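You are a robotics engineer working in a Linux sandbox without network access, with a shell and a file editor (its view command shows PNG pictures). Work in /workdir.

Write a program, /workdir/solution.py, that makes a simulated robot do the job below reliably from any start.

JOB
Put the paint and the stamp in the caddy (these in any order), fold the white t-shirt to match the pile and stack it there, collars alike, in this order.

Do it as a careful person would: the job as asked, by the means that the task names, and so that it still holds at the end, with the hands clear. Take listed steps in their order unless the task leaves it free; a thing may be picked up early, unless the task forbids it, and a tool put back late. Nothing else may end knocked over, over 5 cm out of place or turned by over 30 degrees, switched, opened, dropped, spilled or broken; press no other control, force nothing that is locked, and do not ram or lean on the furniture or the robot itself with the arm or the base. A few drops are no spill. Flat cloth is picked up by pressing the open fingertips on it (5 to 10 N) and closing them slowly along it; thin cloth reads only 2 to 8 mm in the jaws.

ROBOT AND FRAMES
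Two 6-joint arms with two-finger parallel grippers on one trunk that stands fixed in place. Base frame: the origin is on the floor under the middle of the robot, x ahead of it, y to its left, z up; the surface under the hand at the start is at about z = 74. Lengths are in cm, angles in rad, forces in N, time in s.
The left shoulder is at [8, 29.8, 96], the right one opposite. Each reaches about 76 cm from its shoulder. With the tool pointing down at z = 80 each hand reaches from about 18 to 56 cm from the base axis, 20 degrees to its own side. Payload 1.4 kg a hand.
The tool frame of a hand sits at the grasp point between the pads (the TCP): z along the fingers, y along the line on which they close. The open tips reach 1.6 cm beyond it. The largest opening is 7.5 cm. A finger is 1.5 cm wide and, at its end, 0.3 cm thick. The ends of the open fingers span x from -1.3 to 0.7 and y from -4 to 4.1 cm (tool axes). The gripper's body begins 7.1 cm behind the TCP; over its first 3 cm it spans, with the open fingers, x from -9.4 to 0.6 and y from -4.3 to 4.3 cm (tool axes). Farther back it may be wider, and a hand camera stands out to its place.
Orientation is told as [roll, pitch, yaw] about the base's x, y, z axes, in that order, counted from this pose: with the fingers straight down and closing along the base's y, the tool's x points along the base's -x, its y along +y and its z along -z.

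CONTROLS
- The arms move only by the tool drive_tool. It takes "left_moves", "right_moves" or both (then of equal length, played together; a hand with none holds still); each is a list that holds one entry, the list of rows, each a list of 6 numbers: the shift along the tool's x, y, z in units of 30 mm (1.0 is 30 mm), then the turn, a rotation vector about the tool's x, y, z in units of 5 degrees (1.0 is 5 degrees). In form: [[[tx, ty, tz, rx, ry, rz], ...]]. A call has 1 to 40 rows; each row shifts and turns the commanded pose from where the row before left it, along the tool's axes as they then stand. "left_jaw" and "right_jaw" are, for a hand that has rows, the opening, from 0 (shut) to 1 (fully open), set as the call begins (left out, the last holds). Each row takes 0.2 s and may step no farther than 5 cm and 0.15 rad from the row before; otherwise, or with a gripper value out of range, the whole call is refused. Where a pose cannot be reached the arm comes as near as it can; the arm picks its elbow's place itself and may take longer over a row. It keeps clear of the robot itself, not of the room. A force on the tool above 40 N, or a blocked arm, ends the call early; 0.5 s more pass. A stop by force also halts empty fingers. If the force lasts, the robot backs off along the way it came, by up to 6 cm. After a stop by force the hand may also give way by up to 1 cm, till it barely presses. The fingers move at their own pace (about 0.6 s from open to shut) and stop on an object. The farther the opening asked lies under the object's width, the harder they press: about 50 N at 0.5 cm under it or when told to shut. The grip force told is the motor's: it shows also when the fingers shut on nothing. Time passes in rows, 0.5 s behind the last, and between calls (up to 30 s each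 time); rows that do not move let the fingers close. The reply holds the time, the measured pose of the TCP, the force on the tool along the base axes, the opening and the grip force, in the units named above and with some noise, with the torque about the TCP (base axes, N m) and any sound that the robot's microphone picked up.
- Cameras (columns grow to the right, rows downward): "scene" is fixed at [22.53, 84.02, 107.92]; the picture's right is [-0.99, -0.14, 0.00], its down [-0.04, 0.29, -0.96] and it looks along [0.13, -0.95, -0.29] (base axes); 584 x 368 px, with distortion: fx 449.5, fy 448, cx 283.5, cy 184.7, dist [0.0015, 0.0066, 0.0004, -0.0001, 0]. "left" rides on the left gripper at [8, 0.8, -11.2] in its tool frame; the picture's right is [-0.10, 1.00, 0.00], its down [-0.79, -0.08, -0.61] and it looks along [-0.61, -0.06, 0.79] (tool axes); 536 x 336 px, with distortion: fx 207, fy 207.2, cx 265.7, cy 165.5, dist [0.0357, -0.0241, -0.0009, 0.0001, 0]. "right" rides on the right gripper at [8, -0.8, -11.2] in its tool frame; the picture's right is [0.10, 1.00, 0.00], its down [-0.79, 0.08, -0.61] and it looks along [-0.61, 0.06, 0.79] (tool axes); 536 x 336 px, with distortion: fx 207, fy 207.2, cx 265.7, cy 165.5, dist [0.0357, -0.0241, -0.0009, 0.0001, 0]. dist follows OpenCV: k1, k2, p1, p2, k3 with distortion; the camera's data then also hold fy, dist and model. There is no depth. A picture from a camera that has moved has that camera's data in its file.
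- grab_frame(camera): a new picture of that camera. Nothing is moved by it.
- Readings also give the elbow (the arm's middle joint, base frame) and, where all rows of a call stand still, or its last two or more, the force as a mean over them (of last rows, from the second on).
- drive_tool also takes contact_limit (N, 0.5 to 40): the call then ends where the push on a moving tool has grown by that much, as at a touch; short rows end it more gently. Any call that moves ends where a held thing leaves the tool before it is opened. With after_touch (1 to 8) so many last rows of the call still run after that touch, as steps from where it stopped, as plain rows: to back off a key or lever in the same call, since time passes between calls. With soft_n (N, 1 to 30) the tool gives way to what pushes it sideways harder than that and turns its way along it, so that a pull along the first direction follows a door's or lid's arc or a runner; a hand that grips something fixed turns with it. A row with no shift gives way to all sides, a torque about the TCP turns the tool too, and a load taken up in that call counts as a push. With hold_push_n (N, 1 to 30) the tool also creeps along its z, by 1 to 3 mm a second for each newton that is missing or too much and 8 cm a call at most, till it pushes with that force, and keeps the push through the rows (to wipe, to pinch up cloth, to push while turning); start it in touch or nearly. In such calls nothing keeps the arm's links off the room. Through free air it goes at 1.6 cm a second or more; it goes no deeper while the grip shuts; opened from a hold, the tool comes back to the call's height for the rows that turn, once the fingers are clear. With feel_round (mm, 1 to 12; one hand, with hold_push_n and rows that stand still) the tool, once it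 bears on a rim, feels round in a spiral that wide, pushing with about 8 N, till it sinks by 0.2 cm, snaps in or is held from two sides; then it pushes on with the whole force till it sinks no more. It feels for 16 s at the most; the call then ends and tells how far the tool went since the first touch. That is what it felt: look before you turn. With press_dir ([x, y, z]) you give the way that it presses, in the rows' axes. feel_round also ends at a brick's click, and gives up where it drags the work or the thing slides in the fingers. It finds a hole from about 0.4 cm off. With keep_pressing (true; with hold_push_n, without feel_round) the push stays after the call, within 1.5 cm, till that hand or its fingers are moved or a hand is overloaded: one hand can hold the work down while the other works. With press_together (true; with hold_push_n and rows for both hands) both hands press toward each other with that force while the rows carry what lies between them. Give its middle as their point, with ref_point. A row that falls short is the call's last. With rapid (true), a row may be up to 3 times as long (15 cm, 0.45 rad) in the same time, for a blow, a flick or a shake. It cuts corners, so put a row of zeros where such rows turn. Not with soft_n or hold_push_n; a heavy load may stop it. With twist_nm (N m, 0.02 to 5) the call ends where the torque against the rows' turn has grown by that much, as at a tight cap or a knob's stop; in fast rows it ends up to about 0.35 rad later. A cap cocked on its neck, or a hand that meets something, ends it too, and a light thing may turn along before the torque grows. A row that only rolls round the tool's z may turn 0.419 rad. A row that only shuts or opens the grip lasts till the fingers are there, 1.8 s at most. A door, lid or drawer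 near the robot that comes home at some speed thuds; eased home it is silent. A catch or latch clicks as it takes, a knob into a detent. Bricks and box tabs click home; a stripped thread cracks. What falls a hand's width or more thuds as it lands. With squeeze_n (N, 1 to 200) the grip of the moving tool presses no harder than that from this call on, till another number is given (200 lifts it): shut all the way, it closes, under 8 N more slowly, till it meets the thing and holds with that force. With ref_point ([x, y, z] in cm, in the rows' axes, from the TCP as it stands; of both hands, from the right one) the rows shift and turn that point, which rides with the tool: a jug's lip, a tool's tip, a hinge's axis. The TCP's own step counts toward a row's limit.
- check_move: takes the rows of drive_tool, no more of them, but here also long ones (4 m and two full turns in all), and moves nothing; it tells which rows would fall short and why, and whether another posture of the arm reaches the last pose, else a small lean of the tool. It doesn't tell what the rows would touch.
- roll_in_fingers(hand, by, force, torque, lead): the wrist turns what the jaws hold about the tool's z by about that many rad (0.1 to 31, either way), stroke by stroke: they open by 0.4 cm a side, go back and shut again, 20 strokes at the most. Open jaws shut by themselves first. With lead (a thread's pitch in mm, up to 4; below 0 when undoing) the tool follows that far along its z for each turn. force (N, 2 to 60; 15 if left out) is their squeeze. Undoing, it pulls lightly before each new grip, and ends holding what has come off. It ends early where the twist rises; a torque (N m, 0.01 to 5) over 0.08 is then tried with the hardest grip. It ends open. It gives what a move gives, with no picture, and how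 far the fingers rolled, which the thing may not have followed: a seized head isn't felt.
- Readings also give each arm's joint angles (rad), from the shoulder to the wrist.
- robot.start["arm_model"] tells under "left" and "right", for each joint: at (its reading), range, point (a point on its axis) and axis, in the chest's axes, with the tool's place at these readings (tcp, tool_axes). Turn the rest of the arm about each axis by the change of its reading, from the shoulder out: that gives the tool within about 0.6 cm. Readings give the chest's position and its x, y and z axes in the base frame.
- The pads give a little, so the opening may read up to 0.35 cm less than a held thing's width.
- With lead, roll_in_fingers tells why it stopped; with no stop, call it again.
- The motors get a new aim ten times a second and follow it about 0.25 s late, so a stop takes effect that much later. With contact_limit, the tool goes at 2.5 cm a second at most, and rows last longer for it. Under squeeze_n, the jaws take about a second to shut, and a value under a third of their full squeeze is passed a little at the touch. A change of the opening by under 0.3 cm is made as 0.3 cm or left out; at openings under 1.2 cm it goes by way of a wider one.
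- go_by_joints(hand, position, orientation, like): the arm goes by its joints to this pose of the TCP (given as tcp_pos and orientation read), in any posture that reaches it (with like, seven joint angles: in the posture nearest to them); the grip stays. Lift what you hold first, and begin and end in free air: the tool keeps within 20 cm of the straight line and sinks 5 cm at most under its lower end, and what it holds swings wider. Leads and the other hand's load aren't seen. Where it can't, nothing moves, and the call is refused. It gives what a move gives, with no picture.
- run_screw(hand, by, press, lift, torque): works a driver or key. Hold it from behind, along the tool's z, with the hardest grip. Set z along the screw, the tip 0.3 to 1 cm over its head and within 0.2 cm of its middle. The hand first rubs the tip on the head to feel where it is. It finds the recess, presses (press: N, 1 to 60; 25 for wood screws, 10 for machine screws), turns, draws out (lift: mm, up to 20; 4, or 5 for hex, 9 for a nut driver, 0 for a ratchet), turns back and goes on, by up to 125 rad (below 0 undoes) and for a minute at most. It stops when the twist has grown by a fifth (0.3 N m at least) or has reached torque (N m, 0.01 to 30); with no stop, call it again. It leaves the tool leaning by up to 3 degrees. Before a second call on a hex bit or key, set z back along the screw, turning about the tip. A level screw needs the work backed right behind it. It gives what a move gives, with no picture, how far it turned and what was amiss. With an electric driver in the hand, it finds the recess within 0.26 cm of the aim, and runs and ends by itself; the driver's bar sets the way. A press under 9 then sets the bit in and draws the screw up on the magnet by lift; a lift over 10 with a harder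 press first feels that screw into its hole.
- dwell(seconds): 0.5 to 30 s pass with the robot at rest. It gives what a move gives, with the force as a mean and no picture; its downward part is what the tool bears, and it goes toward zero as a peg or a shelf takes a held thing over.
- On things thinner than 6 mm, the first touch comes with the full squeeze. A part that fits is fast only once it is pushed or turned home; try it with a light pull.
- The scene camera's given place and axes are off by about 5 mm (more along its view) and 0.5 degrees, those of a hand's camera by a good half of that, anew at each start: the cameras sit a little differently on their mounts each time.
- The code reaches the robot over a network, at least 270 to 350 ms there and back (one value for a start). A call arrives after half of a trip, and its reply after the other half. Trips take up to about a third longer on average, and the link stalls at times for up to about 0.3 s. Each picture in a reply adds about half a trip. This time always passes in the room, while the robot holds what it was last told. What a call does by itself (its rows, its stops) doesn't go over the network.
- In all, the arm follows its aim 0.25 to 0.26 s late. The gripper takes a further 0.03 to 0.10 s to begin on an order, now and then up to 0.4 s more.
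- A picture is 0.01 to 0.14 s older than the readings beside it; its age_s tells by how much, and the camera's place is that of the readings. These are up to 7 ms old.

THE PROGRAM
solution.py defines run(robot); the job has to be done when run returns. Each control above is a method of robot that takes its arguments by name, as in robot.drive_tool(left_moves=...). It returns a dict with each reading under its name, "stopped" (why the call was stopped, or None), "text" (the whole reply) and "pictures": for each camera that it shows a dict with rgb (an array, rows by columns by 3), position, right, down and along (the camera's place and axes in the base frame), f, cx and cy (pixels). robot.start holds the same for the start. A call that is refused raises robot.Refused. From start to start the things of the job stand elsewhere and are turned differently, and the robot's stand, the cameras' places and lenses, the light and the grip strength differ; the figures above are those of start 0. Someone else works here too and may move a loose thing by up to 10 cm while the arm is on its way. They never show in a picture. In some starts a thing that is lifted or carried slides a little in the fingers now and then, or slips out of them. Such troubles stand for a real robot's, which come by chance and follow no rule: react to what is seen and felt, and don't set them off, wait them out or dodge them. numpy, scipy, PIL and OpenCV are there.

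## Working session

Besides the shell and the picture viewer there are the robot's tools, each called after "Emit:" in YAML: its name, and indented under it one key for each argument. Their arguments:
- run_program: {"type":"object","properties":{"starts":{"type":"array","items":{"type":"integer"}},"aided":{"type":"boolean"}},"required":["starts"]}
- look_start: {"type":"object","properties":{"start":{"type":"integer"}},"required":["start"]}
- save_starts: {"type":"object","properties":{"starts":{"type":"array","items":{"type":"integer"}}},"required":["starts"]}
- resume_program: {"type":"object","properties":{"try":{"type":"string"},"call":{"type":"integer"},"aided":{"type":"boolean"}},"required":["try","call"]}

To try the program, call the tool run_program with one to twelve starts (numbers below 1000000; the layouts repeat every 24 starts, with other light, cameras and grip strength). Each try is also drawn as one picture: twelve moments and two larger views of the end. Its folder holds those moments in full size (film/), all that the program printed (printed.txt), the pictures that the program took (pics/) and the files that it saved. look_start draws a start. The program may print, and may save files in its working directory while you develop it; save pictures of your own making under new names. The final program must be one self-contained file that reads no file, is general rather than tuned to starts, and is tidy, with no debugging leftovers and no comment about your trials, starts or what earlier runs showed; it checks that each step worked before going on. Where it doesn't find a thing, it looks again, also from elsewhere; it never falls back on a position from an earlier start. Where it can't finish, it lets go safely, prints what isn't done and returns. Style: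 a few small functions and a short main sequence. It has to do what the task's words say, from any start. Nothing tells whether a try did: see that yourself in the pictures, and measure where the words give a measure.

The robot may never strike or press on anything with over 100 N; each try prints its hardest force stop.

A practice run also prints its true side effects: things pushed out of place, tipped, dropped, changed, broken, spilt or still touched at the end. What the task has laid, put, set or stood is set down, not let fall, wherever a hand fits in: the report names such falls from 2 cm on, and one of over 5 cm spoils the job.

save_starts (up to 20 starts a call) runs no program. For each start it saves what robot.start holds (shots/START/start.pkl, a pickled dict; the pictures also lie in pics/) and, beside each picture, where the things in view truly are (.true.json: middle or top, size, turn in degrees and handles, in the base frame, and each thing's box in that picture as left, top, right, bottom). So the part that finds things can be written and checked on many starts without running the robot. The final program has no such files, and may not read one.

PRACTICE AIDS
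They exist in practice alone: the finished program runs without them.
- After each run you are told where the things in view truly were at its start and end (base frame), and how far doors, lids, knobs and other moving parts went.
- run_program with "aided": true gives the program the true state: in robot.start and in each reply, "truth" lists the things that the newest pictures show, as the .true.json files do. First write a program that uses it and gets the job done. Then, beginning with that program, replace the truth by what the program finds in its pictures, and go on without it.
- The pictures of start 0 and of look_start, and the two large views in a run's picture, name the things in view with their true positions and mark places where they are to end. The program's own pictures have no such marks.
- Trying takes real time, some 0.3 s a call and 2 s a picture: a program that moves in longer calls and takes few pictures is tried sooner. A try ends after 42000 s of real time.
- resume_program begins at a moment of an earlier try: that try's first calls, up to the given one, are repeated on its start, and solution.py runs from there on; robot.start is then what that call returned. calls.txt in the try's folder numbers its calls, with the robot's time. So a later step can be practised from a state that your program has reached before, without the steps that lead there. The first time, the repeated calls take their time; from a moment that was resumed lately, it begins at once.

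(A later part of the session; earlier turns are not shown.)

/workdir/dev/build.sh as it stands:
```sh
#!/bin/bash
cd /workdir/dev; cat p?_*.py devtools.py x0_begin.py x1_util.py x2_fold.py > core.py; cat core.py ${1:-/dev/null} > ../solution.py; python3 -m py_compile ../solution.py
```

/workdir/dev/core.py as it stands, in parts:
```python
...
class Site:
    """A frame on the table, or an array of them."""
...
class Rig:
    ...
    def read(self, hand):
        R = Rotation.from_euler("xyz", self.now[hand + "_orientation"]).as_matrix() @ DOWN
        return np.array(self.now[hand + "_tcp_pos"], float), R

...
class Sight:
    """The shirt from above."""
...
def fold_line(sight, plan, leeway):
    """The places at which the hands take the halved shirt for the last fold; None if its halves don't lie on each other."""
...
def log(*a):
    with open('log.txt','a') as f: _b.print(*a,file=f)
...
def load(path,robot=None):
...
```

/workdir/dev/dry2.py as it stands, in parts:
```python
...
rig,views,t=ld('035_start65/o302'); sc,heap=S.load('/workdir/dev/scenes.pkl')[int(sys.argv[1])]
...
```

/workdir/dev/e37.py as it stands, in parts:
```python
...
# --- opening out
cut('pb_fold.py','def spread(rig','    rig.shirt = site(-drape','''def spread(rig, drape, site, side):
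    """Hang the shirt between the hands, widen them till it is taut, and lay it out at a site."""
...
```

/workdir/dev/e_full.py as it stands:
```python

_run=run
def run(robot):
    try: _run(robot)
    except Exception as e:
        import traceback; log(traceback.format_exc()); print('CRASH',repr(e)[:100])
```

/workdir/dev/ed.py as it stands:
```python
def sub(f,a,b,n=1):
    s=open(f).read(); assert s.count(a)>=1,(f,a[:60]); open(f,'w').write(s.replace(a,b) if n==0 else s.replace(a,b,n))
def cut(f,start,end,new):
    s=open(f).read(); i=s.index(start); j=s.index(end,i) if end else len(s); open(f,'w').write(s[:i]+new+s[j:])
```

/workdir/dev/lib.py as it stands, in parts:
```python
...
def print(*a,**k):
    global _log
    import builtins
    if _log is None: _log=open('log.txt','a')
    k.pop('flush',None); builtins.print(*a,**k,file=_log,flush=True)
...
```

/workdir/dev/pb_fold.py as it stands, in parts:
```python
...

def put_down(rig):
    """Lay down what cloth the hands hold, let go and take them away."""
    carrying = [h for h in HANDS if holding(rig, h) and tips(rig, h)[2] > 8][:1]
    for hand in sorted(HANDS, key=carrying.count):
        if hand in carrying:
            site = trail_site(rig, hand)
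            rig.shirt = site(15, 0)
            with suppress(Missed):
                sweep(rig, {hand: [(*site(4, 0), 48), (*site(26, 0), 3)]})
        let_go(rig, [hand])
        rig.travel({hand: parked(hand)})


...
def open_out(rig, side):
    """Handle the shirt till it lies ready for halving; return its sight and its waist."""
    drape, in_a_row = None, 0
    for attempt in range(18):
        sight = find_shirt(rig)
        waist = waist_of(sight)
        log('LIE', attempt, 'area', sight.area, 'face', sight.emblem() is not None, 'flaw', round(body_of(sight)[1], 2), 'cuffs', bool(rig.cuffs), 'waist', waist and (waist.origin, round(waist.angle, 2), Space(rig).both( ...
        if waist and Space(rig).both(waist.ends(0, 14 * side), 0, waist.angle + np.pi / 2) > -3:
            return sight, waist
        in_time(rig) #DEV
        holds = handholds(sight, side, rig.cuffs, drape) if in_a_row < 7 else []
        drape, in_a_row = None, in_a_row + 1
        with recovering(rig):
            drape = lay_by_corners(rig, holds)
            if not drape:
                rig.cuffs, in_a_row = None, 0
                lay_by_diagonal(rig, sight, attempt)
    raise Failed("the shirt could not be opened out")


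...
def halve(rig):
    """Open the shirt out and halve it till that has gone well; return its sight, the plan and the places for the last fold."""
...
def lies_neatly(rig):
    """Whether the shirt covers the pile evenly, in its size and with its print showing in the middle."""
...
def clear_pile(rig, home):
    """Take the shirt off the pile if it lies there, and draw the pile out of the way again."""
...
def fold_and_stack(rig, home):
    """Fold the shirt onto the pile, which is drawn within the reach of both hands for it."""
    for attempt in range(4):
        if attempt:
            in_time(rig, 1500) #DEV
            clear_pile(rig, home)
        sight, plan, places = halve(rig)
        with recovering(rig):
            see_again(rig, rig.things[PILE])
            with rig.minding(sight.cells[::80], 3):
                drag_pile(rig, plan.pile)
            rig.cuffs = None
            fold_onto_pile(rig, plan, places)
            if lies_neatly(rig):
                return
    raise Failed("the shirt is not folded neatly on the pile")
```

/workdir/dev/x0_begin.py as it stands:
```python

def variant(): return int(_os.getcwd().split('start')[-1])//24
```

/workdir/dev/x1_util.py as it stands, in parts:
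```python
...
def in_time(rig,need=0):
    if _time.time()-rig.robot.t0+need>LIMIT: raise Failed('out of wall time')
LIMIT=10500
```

```bash
cd /workdir/dev; python3 - <<'E'
from ed import *
sub('pb_fold.py','''        in_time(rig) #DEV
        holds =''','''        in_time(rig) #DEV
        if rig.now["t"] > PATIENCE:
            break
        holds =''')
sub('pb_fold.py','''def put_down(rig):''','''PATIENCE = 2400.0


def put_down(rig):''')
sub('pb_fold.py','''    for attempt in range(4):
        if attempt:
            in_time(rig, 1500) #DEV
            clear_pile(rig, home)
        sight, plan, places = halve(rig)
''','''    for attempt in range(5):
        if attempt:
            in_time(rig, 2500) #DEV
            clear_pile(rig, home)
        sight, plan, places = halve(rig)
''')
sub('pb_fold.py','''            if lies_neatly(rig):
                return
    raise''','''            if lies_neatly(rig):
                return
        if rig.now["t"] > PATIENCE - 500:
            break
    raise''')
sub('x1_util.py','LIMIT=10500','LIMIT=10000')
E
./build.sh e_full.py; (timeout 500 python3 dry2.py 7 > /tmp/d7.txt 2>&1; cp /tmp/dry_start0/log.txt /tmp/l7.txt; tail -5 /tmp/d7.txt; grep -cE "^#" /tmp/l7.txt; grep -E "Trace|Error|MISSED|RANGE|HALVED|PACKET|fold pinch" /tmp/l7.txt | cut -c1-250)
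```

```text
95.9350700378418
337
#54 t=693.4 w=27 spread/lay/sweep/move/play | l [ 66.61   4.32 120.61] F[1.9, -0.6, 0.9] o0.3 g0.1 | r [ 80.57 -34.38 120.2 ] F[-9.4, -3.2, -2.2] o0.3 g0.1 OUT OF RANGE
#55 t=693.6 w=27 spread/lay/sweep/move/play | l [ 66.     5.94 120.61] F[1.9, -0.6, 0.9] o0.3 g0.1 | r [ 81.18 -35.99 120.2 ] F[-9.4, -3.2, -2.2] o0.3 g0.1 OUT OF RANGE
#56 t=693.8 w=27 spread/lay/sweep/move/play | l [ 65.38   7.57 120.76] F[1.9, -0.6, 0.9] o0.3 g0.1 | r [ 81.79 -37.61 120.2 ] F[-9.4, -3.2, -2.2] o0.3 g0.1 OUT OF RANGE
#57 t=694.0 w=27 spread/lay/sweep/move/play | l [ 64.77   9.19 120.76] F[1.9, -0.6, 0.9] o0.3 g0.1 | r [ 82.4  -39.22 120.2 ] F[-9.4, -3.2, -2.2] o0.3 g0.1 OUT OF RANGE
#58 t=694.2 w=27 spread/lay/sweep/move/play | l [ 64.17  10.8  120.91] F[1.9, -0.6, 0.9] o0.3 g0.1 | r [ 83.01 -40.83 120.2 ] F[-9.4, -3.2, -2.2] o0.3 g0.1 OUT OF RANGE
#59 t=699.2 w=28 spread/lay/sweep/move/play | l [20.86 -6.06 76.91] F[1.9, -0.6, 0.9] o0.3 g0.1 | r [ 39.26 -57.5   76.57] F[-9.4, -3.2, -2.2] o0.3 g0.1 OUT OF RANGE
#83 t=727.2 w=35 spread/lay/sweep/move/play | l [ 66.61   4.32 120.61] F[1.9, -0.6, 0.9] o0.3 g0.1 | r [ 80.57 -34.38 120.2 ] F[-9.4, -3.2, -2.2] o0.3 g0.1 OUT OF RANGE
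#84 t=727.4 w=35 spread/lay/sweep/move/play | l [ 66.     5.94 120.61] F[1.9, -0.6, 0.9] o0.3 g0.1 | r [ 81.18 -35.99 120.2 ] F[-9.4, -3.2, -2.2] o0.3 g0.1 OUT OF RANGE
#85 t=727.6 w=35 spread/lay/sweep/move/play | l [ 65.38   7.57 120.76] F[1.9, -0.6, 0.9] o0.3 g0.1 | r [ 81.79 -37.61 120.2 ] F[-9.4, -3.2, -2.2] o0.3 g0.1 OUT OF RANGE
#86 t=727.8 w=35 spread/lay/sweep/move/play | l [ 64.77   9.19 120.76] F[1.9, -0.6, 0.9] o0.3 g0.1 | r [ 82.4  -39.22 120.2 ] F[-9.4, -3.2, -2.2] o0.3 g0.1 OUT OF RANGE
#87 t=728.0 w=35 spread/lay/sweep/move/play | l [ 64.17  10.8  120.91] F[1.9, -0.6, 0.9] o0.3 g0.1 | r [ 83.01 -40.83 120.2 ] F[-9.4, -3.2, -2.2] o0.3 g0.1 OUT OF RANGE
#88 t=733.0 w=36 spread/lay/sweep/move/play | l [20.86 -6.06 76.91] F[1.9, -0.6, 0.9] o0.3 g0.1 | r [ 39.26 -57.5   76.57] F[-9.4, -3.2, -2.2] o0.3 g0.1 OUT OF RANGE
HALVED [33.53  2.9 ] 3.483837897209184 depths [31.54 35.31 -0.   29.71] sleeves [20.56  7.78] middle -6.3 print [-14.99   0.  ] flaws [ 4.84  4.39 -1.91  3.73  5.86] area 799.0
#142 t=793.8 w=50 spread/lay/sweep/move/play | l [ 66.61   4.32 120.61] F[1.9, -0.6, 0.9] o0.3 g0.1 | r [ 80.57 -34.38 120.2 ] F[-9.4, -3.2, -2.2] o0.3 g0.1 OUT OF RANGE
#143 t=794.0 w=50 spread/lay/sweep/move/play | l [ 66.     5.94 120.61] F[1.9, -0.6, 0.9] o0.3 g0.1 | r [ 81.18 -35.99 120.2 ] F[-9.4, -3.2, -2.2] o0.3 g0.1 OUT OF RANGE
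#144 t=794.2 w=50 spread/lay/sweep/move/play | l [ 65.38   7.57 120.76] F[1.9, -0.6, 0.9] o0.3 g0.1 | r [ 81.79 -37.61 120.2 ] F[-9.4, -3.2, -2.2] o0.3 g0.1 OUT OF RANGE
#145 t=794.4 w=50 spread/lay/sweep/move/play | l [ 64.77   9.19 120.76] F[1.9, -0.6, 0.9] o0.3 g0.1 | r [ 82.4  -39.22 120.2 ] F[-9.4, -3.2, -2.2] o0.3 g0.1 OUT OF RANGE
#146 t=794.6 w=50 spread/lay/sweep/move/play | l [ 64.17  10.8  120.91] F[1.9, -0.6, 0.9] o0.3 g0.1 | r [ 83.01 -40.83 120.2 ] F[-9.4, -3.2, -2.2] o0.3 g0.1 OUT OF RANGE
#147 t=799.6 w=51 spread/lay/sweep/move/play | l [20.86 -6.06 76.91] F[1.9, -0.6, 0.9] o0.3 g0.1 | r [ 39.26 -57.5   76.57] F[-9.4, -3.2, -2.2] o0.3 g0.1 OUT OF RANGE
#171 t=827.6 w=58 spread/lay/sweep/move/play | l [ 66.61   4.32 120.61] F[1.9, -0.6, 0.9] o0.3 g0.1 | r [ 80.57 -34.38 120.2 ] F[-9.4, -3.2, -2.2] o0.3 g0.1 OUT OF RANGE
#172 t=827.8 w=58 spread/lay/sweep/move/play | l [ 66.     5.94 120.61] F[1.9, -0.6, 0.9] o0.3 g0.1 | r [ 81.18 -35.99 120.2 ] F[-9.4, -3.2, -2.2] o0.3 g0.1 OUT OF RANGE
#173 t=828.0 w=58 spread/lay/sweep/move/play | l [ 65.38   7.57 120.76] F[1.9, -0.6, 0.9] o0.3 g0.1 | r [ 81.79 -37.61 120.2 ] F[-9.4, -3.2, -2.2] o0.3 g0.1 OUT OF RANGE
#174 t=828.2 w=58 spread/lay/sweep/move/play | l [ 64.77   9.19 120.76] F[1.9, -0.6, 0.9] o0.3 g0.1 | r [ 82.4  -39.22 120.2 ] F[-9.4, -3.2, -2.2] o0.3 g0.1 OUT OF RANGE
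#175 t=828.4 w=58 spread/lay/sweep/move/play | l [ 64.17  10.8  120.91] F[1.9, -0.6, 0.9] o0.3 g0.1 | r [ 83.01 -40.83 120.2 ] F[-9.4, -3.2, -2.2] o0.3 g0.1 OUT OF RANGE
#176 t=833.4 w=59 spread/lay/sweep/move/play | l [20.86 -6.06 76.91] F[1.9, -0.6, 0.9] o0.3 g0.1 | r [ 39.26 -57.5   76.57] F[-9.4, -3.2, -2.2] o0.3 g0.1 OUT OF RANGE
HALVED [26.09 19.61] 3.115811653688154 depths [21.35 22.25 19.74 21.36] sleeves [21.3  20.66] middle -0.3 print [-7.8  0. ] flaws [ 0.69  0.71 -0.15  0.18 -0.58] area 780.4375
fold pinch 0.09824137087999633
PACKET [-27.66 -13.29   0.     0.  ] size [14.37  0.  ] out [ 4.16 23.91] print [ 0.78 11.81] area 415.9375 pile [ 40. -40.] 5.234655456637048
#262 t=957.8 w=80 spread/lay/sweep/move/play | l [ 66.61   4.32 120.61] F[1.9, -0.6, 0.9] o0.3 g0.1 | r [ 80.57 -34.38 120.2 ] F[-9.4, -3.2, -2.2] o0.3 g0.1 OUT OF RANGE
#263 t=958.0 w=80 spread/lay/sweep/move/play | l [ 66.     5.94 120.61] F[1.9, -0.6, 0.9] o0.3 g0.1 | r [ 81.18 -35.99 120.2 ] F[-9.4, -3.2, -2.2] o0.3 g0.1 OUT OF RANGE
#264 t=958.2 w=80 spread/lay/sweep/move/play | l [ 65.38   7.57 120.76] F[1.9, -0.6, 0.9] o0.3 g0.1 | r [ 81.79 -37.61 120.2 ] F[-9.4, -3.2, -2.2] o0.3 g0.1 OUT OF RANGE
#265 t=958.4 w=80 spread/lay/sweep/move/play | l [ 64.77   9.19 120.76] F[1.9, -0.6, 0.9] o0.3 g0.1 | r [ 82.4  -39.22 120.2 ] F[-9.4, -3.2, -2.2] o0.3 g0.1 OUT OF RANGE
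#266 t=958.6 w=81 spread/lay/sweep/move/play | l [ 64.17  10.8  120.91] F[1.9, -0.6, 0.9] o0.3 g0.1 | r [ 83.01 -40.83 120.2 ] F[-9.4, -3.2, -2.2] o0.3 g0.1 OUT OF RANGE
#267 t=963.6 w=81 spread/lay/sweep/move/play | l [20.86 -6.06 76.91] F[1.9, -0.6, 0.9] o0.3 g0.1 | r [ 39.26 -57.5   76.57] F[-9.4, -3.2, -2.2] o0.3 g0.1 OUT OF RANGE
#291 t=991.6 w=88 spread/lay/sweep/move/play | l [ 66.61   4.32 120.61] F[1.9, -0.6, 0.9] o0.3 g0.1 | r [ 80.57 -34.38 120.2 ] F[-9.4, -3.2, -2.2] o0.3 g0.1 OUT OF RANGE
#292 t=991.8 w=88 spread/lay/sweep/move/play | l [ 66.     5.94 120.61] F[1.9, -0.6, 0.9] o0.3 g0.1 | r [ 81.18 -35.99 120.2 ] F[-9.4, -3.2, -2.2] o0.3 g0.1 OUT OF RANGE
#293 t=992.0 w=88 spread/lay/sweep/move/play | l [ 65.38   7.57 120.76] F[1.9, -0.6, 0.9] o0.3 g0.1 | r [ 81.79 -37.61 120.2 ] F[-9.4, -3.2, -2.2] o0.3 g0.1 OUT OF RANGE
#294 t=992.2 w=88 spread/lay/sweep/move/play | l [ 64.77   9.19 120.76] F[1.9, -0.6, 0.9] o0.3 g0.1 | r [ 82.4  -39.22 120.2 ] F[-9.4, -3.2, -2.2] o0.3 g0.1 OUT OF RANGE
#295 t=992.4 w=88 spread/lay/sweep/move/play | l [ 64.17  10.8  120.91] F[1.9, -0.6, 0.9] o0.3 g0.1 | r [ 83.01 -40.83 120.2 ] F[-9.4, -3.2, -2.2] o0.3 g0.1 OUT OF RANGE
#296 t=997.4 w=89 spread/lay/sweep/move/play | l [20.86 -6.06 76.91] F[1.9, -0.6, 0.9] o0.3 g0.1 | r [ 39.26 -57.5   76.57] F[-9.4, -3.2, -2.2] o0.3 g0.1 OUT OF RANGE
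HALVED [33.53  2.9 ] 3.483837897209184 depths [31.54 35.31 -0.   29.71] sleeves [20.56  7.78] middle -6.3 print [-14.99   0.  ] flaws [ 4.84  4.39 -1.91  3.73  5.86] area 799.0
fold pinch 0.09824137087999633
PACKET [-27.66 -13.29   0.     0.  ] size [14.37  0.  ] out [ 4.16 23.91] print [ 0.78 11.81] area 415.9375 pile [ 40. -40.] 5.234655456637048
```

```bash
cd /workdir/dev; cat > t53.py <<'E'
from core import *
import glob,re,core
core.log=lambda *a:print('   ',*a)
def nums(s): return np.array([float(x) for x in re.findall(r'-?\d+\.?\d*',s)])
class P: pass
for f in sorted(glob.glob('/workdir/runs/037*/h*.pkl')):
    L=open(f.rsplit('/',1)[0]+'/log.txt').read().split('\n'); k=next(i for i,l in enumerate(L) if l.startswith('TRUTH '+f.split('/')[-1][:-4]+' ')); pl=next(l for l in L[k::-1] if l.startswith('PLAN')); n=nums(pl)
    rig,views,t=load(f); p=P(); p.side,p.collar,p.crease=int(n[1]),int(n[2]),Site(n[5:7],n[7])
    print(f[-16:-4],end=''); fold_line(Sight(rig,views,rig.shirt,1.0),p,1)
E
python3 t53.py | cut -c1-230
```

```text
tart102/h271    HALVED [29.57 17.46] 3.3527163324189937 depths [22.37 21.18 21.16 19.68] sleeves [20.96 20.32] middle -0.4 print [-8.  0.] flaws [ 0.54  0.67  0.07  0.24 -0.41] area 763.3125
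tart102/h494    HALVED [29.47 20.16] 3.3456560821292514 depths [21.24 21.98 21.12 22.41] sleeves [19.9  21.41] middle 0.5 print [-6.64 -0.  ] flaws [ 1.58  1.54 -0.77  0.27 -0.2 ] area 771.9375
tart103/h523    HALVED [42.63 -7.21] 2.971888783371271 depths [21.14 21.86 22.19 20.48] sleeves [19.96 18.47] middle -1.6 print [-7.32 -0.  ] flaws [ 1.06  0.98 -0.31  0.96  0.51] area 747.9375
tart103/h721    HALVED [42.46 -7.31] 3.055102996136251 depths [21.31 23.63 18.23 21.68] sleeves [20.46 18.52] middle -1.1 print [-9.51  0.  ] flaws [0.63 0.51 0.88 0.67 0.49] area 756.5625
tart106/h361    HALVED [29.34 18.16] 3.296793144633398 depths [20.94 21.3  20.67 20.22] sleeves [20.47 20.35] middle 0.2 print [-7.55  0.  ] flaws [ 0.88  0.28 -0.05  0.13 -0.43] area 763.3125
tart107/h195    HALVED [29.12 17.7 ] 3.1468396539723056 depths [22.59 21.42 18.31 21.19] sleeves [20.21 23.51] middle 0.6 print [-9.11  0.  ] flaws [ 0.32  0.11  0.59  0.34 -0.35] area 773.25
tart107/h266    HALVED [31.47 15.22] 3.3106580490781123 depths [21.53 20.84 19.37 20.41] sleeves [20.64 19.97] middle -0.0 print [-7.64  0.  ] flaws [ 0.81  0.36  0.06  0.03 -0.24] area 761.3125
tart107/h487    HALVED [31.45 13.76] 3.3410656895578423 depths [22.74 22.18 20.67 19.65] sleeves [20.74 19.32] middle -0.2 print [-9.76  0.  ] flaws [ 0.82 -0.2   0.52  0.14  0.09] area 781.0
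tart107/h606    HALVED [30.97 13.77] 3.3157285334540982 depths [21.04 21.37 21.32 19.52] sleeves [20.41 20.3 ] middle -0.3 print [-7.74 -0.  ] flaws [ 0.74  0.2  -0.    0.16 -0.4 ] area 763.3125
tart110/h240    HALVED [29.63 20.14] 3.323927521611659 depths [21.09 22.02 20.14 22.42] sleeves [19.35 20.67] middle 0.1 print [-6.95  0.  ] flaws [ 1.34  1.35 -0.49  0.07  0.07] area 757.5625
tart110/h455    HALVED [29.1  18.38] 3.3054299460870142 depths [21.16 21.35 20.31 19.99] sleeves [19.78 20.96] middle 0.7 print [-7.6 -0. ] flaws [ 0.84  0.28 -0.15  0.42 -0.14] area 755.4375
tart111/h254    HALVED [29.62 20.66] 3.3146222070721856 depths [20.88 21.77 19.89 21.11] sleeves [22.36 20.41] middle 0.5 print [-7.69  0.  ] flaws [ 0.78  0.49  0.07  0.3  -0.45] area 789.75
tart114/h299    HALVED [31.31 25.54] 2.8253439740968167 depths [22.53 22.54 22.19 22.09] sleeves [22.12 20.48] middle -0.2 print [-6.58 -0.  ] flaws [ 1.63  1.66 -1.56  0.09 -0.49] area 818.9375
tart114/h531    HALVED [33.81 26.02] 2.8510645041102607 depths [20.32 21.76 19.59 19.95] sleeves [20.25 22.25] middle 0.1 print [-8.14  0.  ] flaws [ 0.43  0.2   0.66  0.08 -0.37] area 764.1875
tart115/h462    HALVED [31.03 19.86] 3.357730060669852 depths [21.61 21.52 20.13 20.59] sleeves [20.57 20.92] middle 0.2 print [-7.61 -0.  ] flaws [ 0.84  0.44 -0.36  0.1  -0.54] area 773.125
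tart116/h221    HALVED [29.05 18.1 ] 3.2915253454505637 depths [21.27 21.27 21.4  19.83] sleeves [21.27 20.77] middle 0.2 print [-7.96  0.  ] flaws [ 0.57  0.09 -0.01  0.1  -0.64] area 774.3125
tart116/h408    HALVED [30.78 17.84] 3.3006282711105737 depths [22.01 22.05 20.69 21.45] sleeves [20.01 21.57] middle 2.0 print [-6.64 -0.  ] flaws [ 1.58  1.32 -1.22  1.21 -0.26] area 748.3125
tart116/h458    HALVED [31.21 15.95] 3.2918597619233663 depths [21.59 22.37 20.31 19.87] sleeves [23.65 21.99] middle 0.7 print [-8.42  0.  ] flaws [ 0.22  0.41  0.08  0.42 -1.25] area 798.75
tart117/h297    HALVED [36.17 -2.09] 2.360763265294963 depths [20.35 19.93 18.43 17.96] sleeves [21.72 18.94] middle -1.0 print [-7.07  0.  ] flaws [ 1.25 -0.01  0.26  0.58  0.28] area 718.375
tart117/h569    HALVED [ 44.03 -10.3 ] 3.121864588274573 depths [21.62 22.84 21.22 22.73] sleeves [19.03 19.97] middle -1.7 print [-6.06  0.  ] flaws [ 2.03  2.17 -1.33  1.    0.23] area 767.8125
tart167/h341    HALVED [31.52 16.22] 3.3197107455356987 depths [20.97 21.59 20.89 21.38] sleeves [21.1  20.44] middle 0.3 print [-7.33 -0.  ] flaws [ 1.05  0.6  -0.2   0.17 -0.47] area 784.25
start98/h251    HALVED [30.94 18.21] 3.334513026417012 depths [22.52 22.85 19.75 20.62] sleeves [20.63 19.96] middle 0.3 print [-9.6  0. ] flaws [ 0.7  -0.03  0.23  0.19 -0.23] area 772.0
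start98/h302    HALVED [30.74 17.59] 3.335481076663763 depths [21.94 21.8  19.9  19.57] sleeves [21.09 19.75] middle 0.2 print [-8.72 -0.  ] flaws [ 0.02 -0.05  0.13  0.09 -0.12] area 768.1875
start98/h353    HALVED [31.43 17.73] 3.3119175054716825 depths [22.59 21.88 19.93 19.44] sleeves [21.   20.07] middle -0.1 print [-8.91 -0.  ] flaws [ 0.16  0.24  0.19  0.05 -0.28] area 780.9375
start98/h427    HALVED [30.56 17.34] 3.330609465005463 depths [21.66 21.94 19.89 20.32] sleeves [21.42 20.02] middle -0.0 print [-8.55 -0.  ] flaws [ 0.12  0.06  0.11  0.03 -0.26] area 780.4375
```

```bash
cd /workdir/dev; ls; wc -l p?_*.py; cat build.sh; cat x1_util.py; cat e_full.py
```

```text
M0.pkl
M1.pkl
M17.pkl
M18.pkl
M19.pkl
M4.pkl
P0.pkl
P1.pkl
P17.pkl
P19.pkl
P4.pkl
__pycache__
ba.py
ba2.py
ba3.py
ba4.py
ba5.py
build.sh
caps.pkl
col.py
coll.pkl
coll2.pkl
core.py
crop.py
devtools.py
dry.py
dry2.py
e1.py
e10.py
e11.py
e12.py
e2.py
e20.py
e3.py
e37.py
e4.py
e5.py
e6.py
e7.py
e8.py
e9.py
e_full.py
each.py
ed.py
err.py
gaps.npy
lay.py
layouts.pkl
lib.py
m0.png
m1.png
m2.png
m3.png
m4.png
m5.png
mm.py
mo.py
mont.py
mont2.py
old
p1_geom.py
p2_vision.py
p3_rig.py
p4_survey.py
p5_things.py
p6_stow.py
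p7_cloth.py
p8_shirt.py
p9_plan.py
pa_move.py
pb_fold.py
pc_main.py
plank.py
q_shape.py
queue.json
rows.py
scenes.pkl
seq.sh
sheet.py
sl.py
states.pkl
t1.py
t10.py
t11.py
t12.py
t13.py
t14.py
t15.py
t16.py
t17.py
t18.py
t19.py
t2.py
t20.py
t21.py
t22.py
t23.py
t24.py
t25.py
t26.py
t27.py
t28.py
t29.py
t3.py
t30.py
t31.py
t32.py
t33.py
t34.py
t35.py
t36.py
t37.py
t38.py
t39.py
t4.py
t40.py
t41.py
t42.py
t43.py
t44.py
t45.py
t46.py
t47.py
t48.py
t49.py
t5.py
t50.py
t51.py
t52.py
t53.py
t6.py
t7.py
t8.py
t9.py
tex.py
top.png
top.py
true_poses.pkl
v.png
v1.png
v2.png
x0_begin.py
x1_util.py
x2_fold.py
   144 p1_geom.py
   255 p2_vision.py
   264 p3_rig.py
    30 p4_survey.py
   158 p5_things.py
   154 p6_stow.py
   163 p7_cloth.py
   121 p8_shirt.py
   208 p9_plan.py
   158 pa_move.py
   318 pb_fold.py
    51 pc_main.py
  2024 total
#!/bin/bash
cd /workdir/dev; cat p?_*.py devtools.py x0_begin.py x1_util.py x2_fold.py > core.py; cat core.py ${1:-/dev/null} > ../solution.py; python3 -m py_compile ../solution.py

def draw(rig,sh,name,spots=()):
    g=sh.grid; im=gridlines(show(sh.hues,sh.seen),g); t=rig.robot.shirt()
    if t:
        for k,p in enumerate(t['own_corners']+[t['neck']]): cv2.putText(im,'hHsSn'[k],np.array(topx(g,p))+[-3,3],0,.35,(255,0,0))
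        log('TRUTH',name,t['own_corners'],t['neck'],t['lies_open'],t['top_z'],'area',sh.area,{k:v for k,v in t.items() if k not in('name','centre','corners','top_z','own_corners','lies_open','neck','box')})
    for xy,yaw in spots: cv2.line(im,topx(g,xy+1.75*perp(way(yaw))),topx(g,xy-1.75*perp(way(yaw))),(0,0,255),1)
    cv2.imwrite(name+'.png',im); save(name,(rig,sh.views,t)); return t
def named(t): return {k:np.array(p[:2]) for k,p in zip('hHsSn',t['own_corners']+[t['neck']])}
def resumed(robot,path):
    robot=Spy(robot); rig,views,t=load('/workdir/runs/'+path+'.pkl',robot); robot.rig=rig; robot.last=t
    rig.now=robot.start; rig.aim={h:rig.read(h) for h in HANDS}
    if not hasattr(rig,'mounts'): rig.mounts={'left':np.array([8,.8,-11.2]),'right':np.array([8,-.8,-11.2])}
    return rig,views,t
def queue():
    import json
    q=json.load(open('/workdir/dev/queue.json'))
    if 'dry' not in _os.getcwd(): json.dump(q[1:],open('/workdir/dev/queue.json','w'))
    log('PARAMS',q[0]); return q[0]
def film(rig):
    snap(rig,'scene',f's{rig.robot.n}'); t=rig.robot.shirt(); log('FILM',t and (t['own_corners'],t['neck'],t['top_z']))

def in_time(rig,need=0):
    if _time.time()-rig.robot.t0+need>LIMIT: raise Failed('out of wall time')
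LIMIT=10000

_run=run
def run(robot):
    try: _run(robot)
    except Exception as e:
        import traceback; log(traceback.format_exc()); print('CRASH',repr(e)[:100])
```

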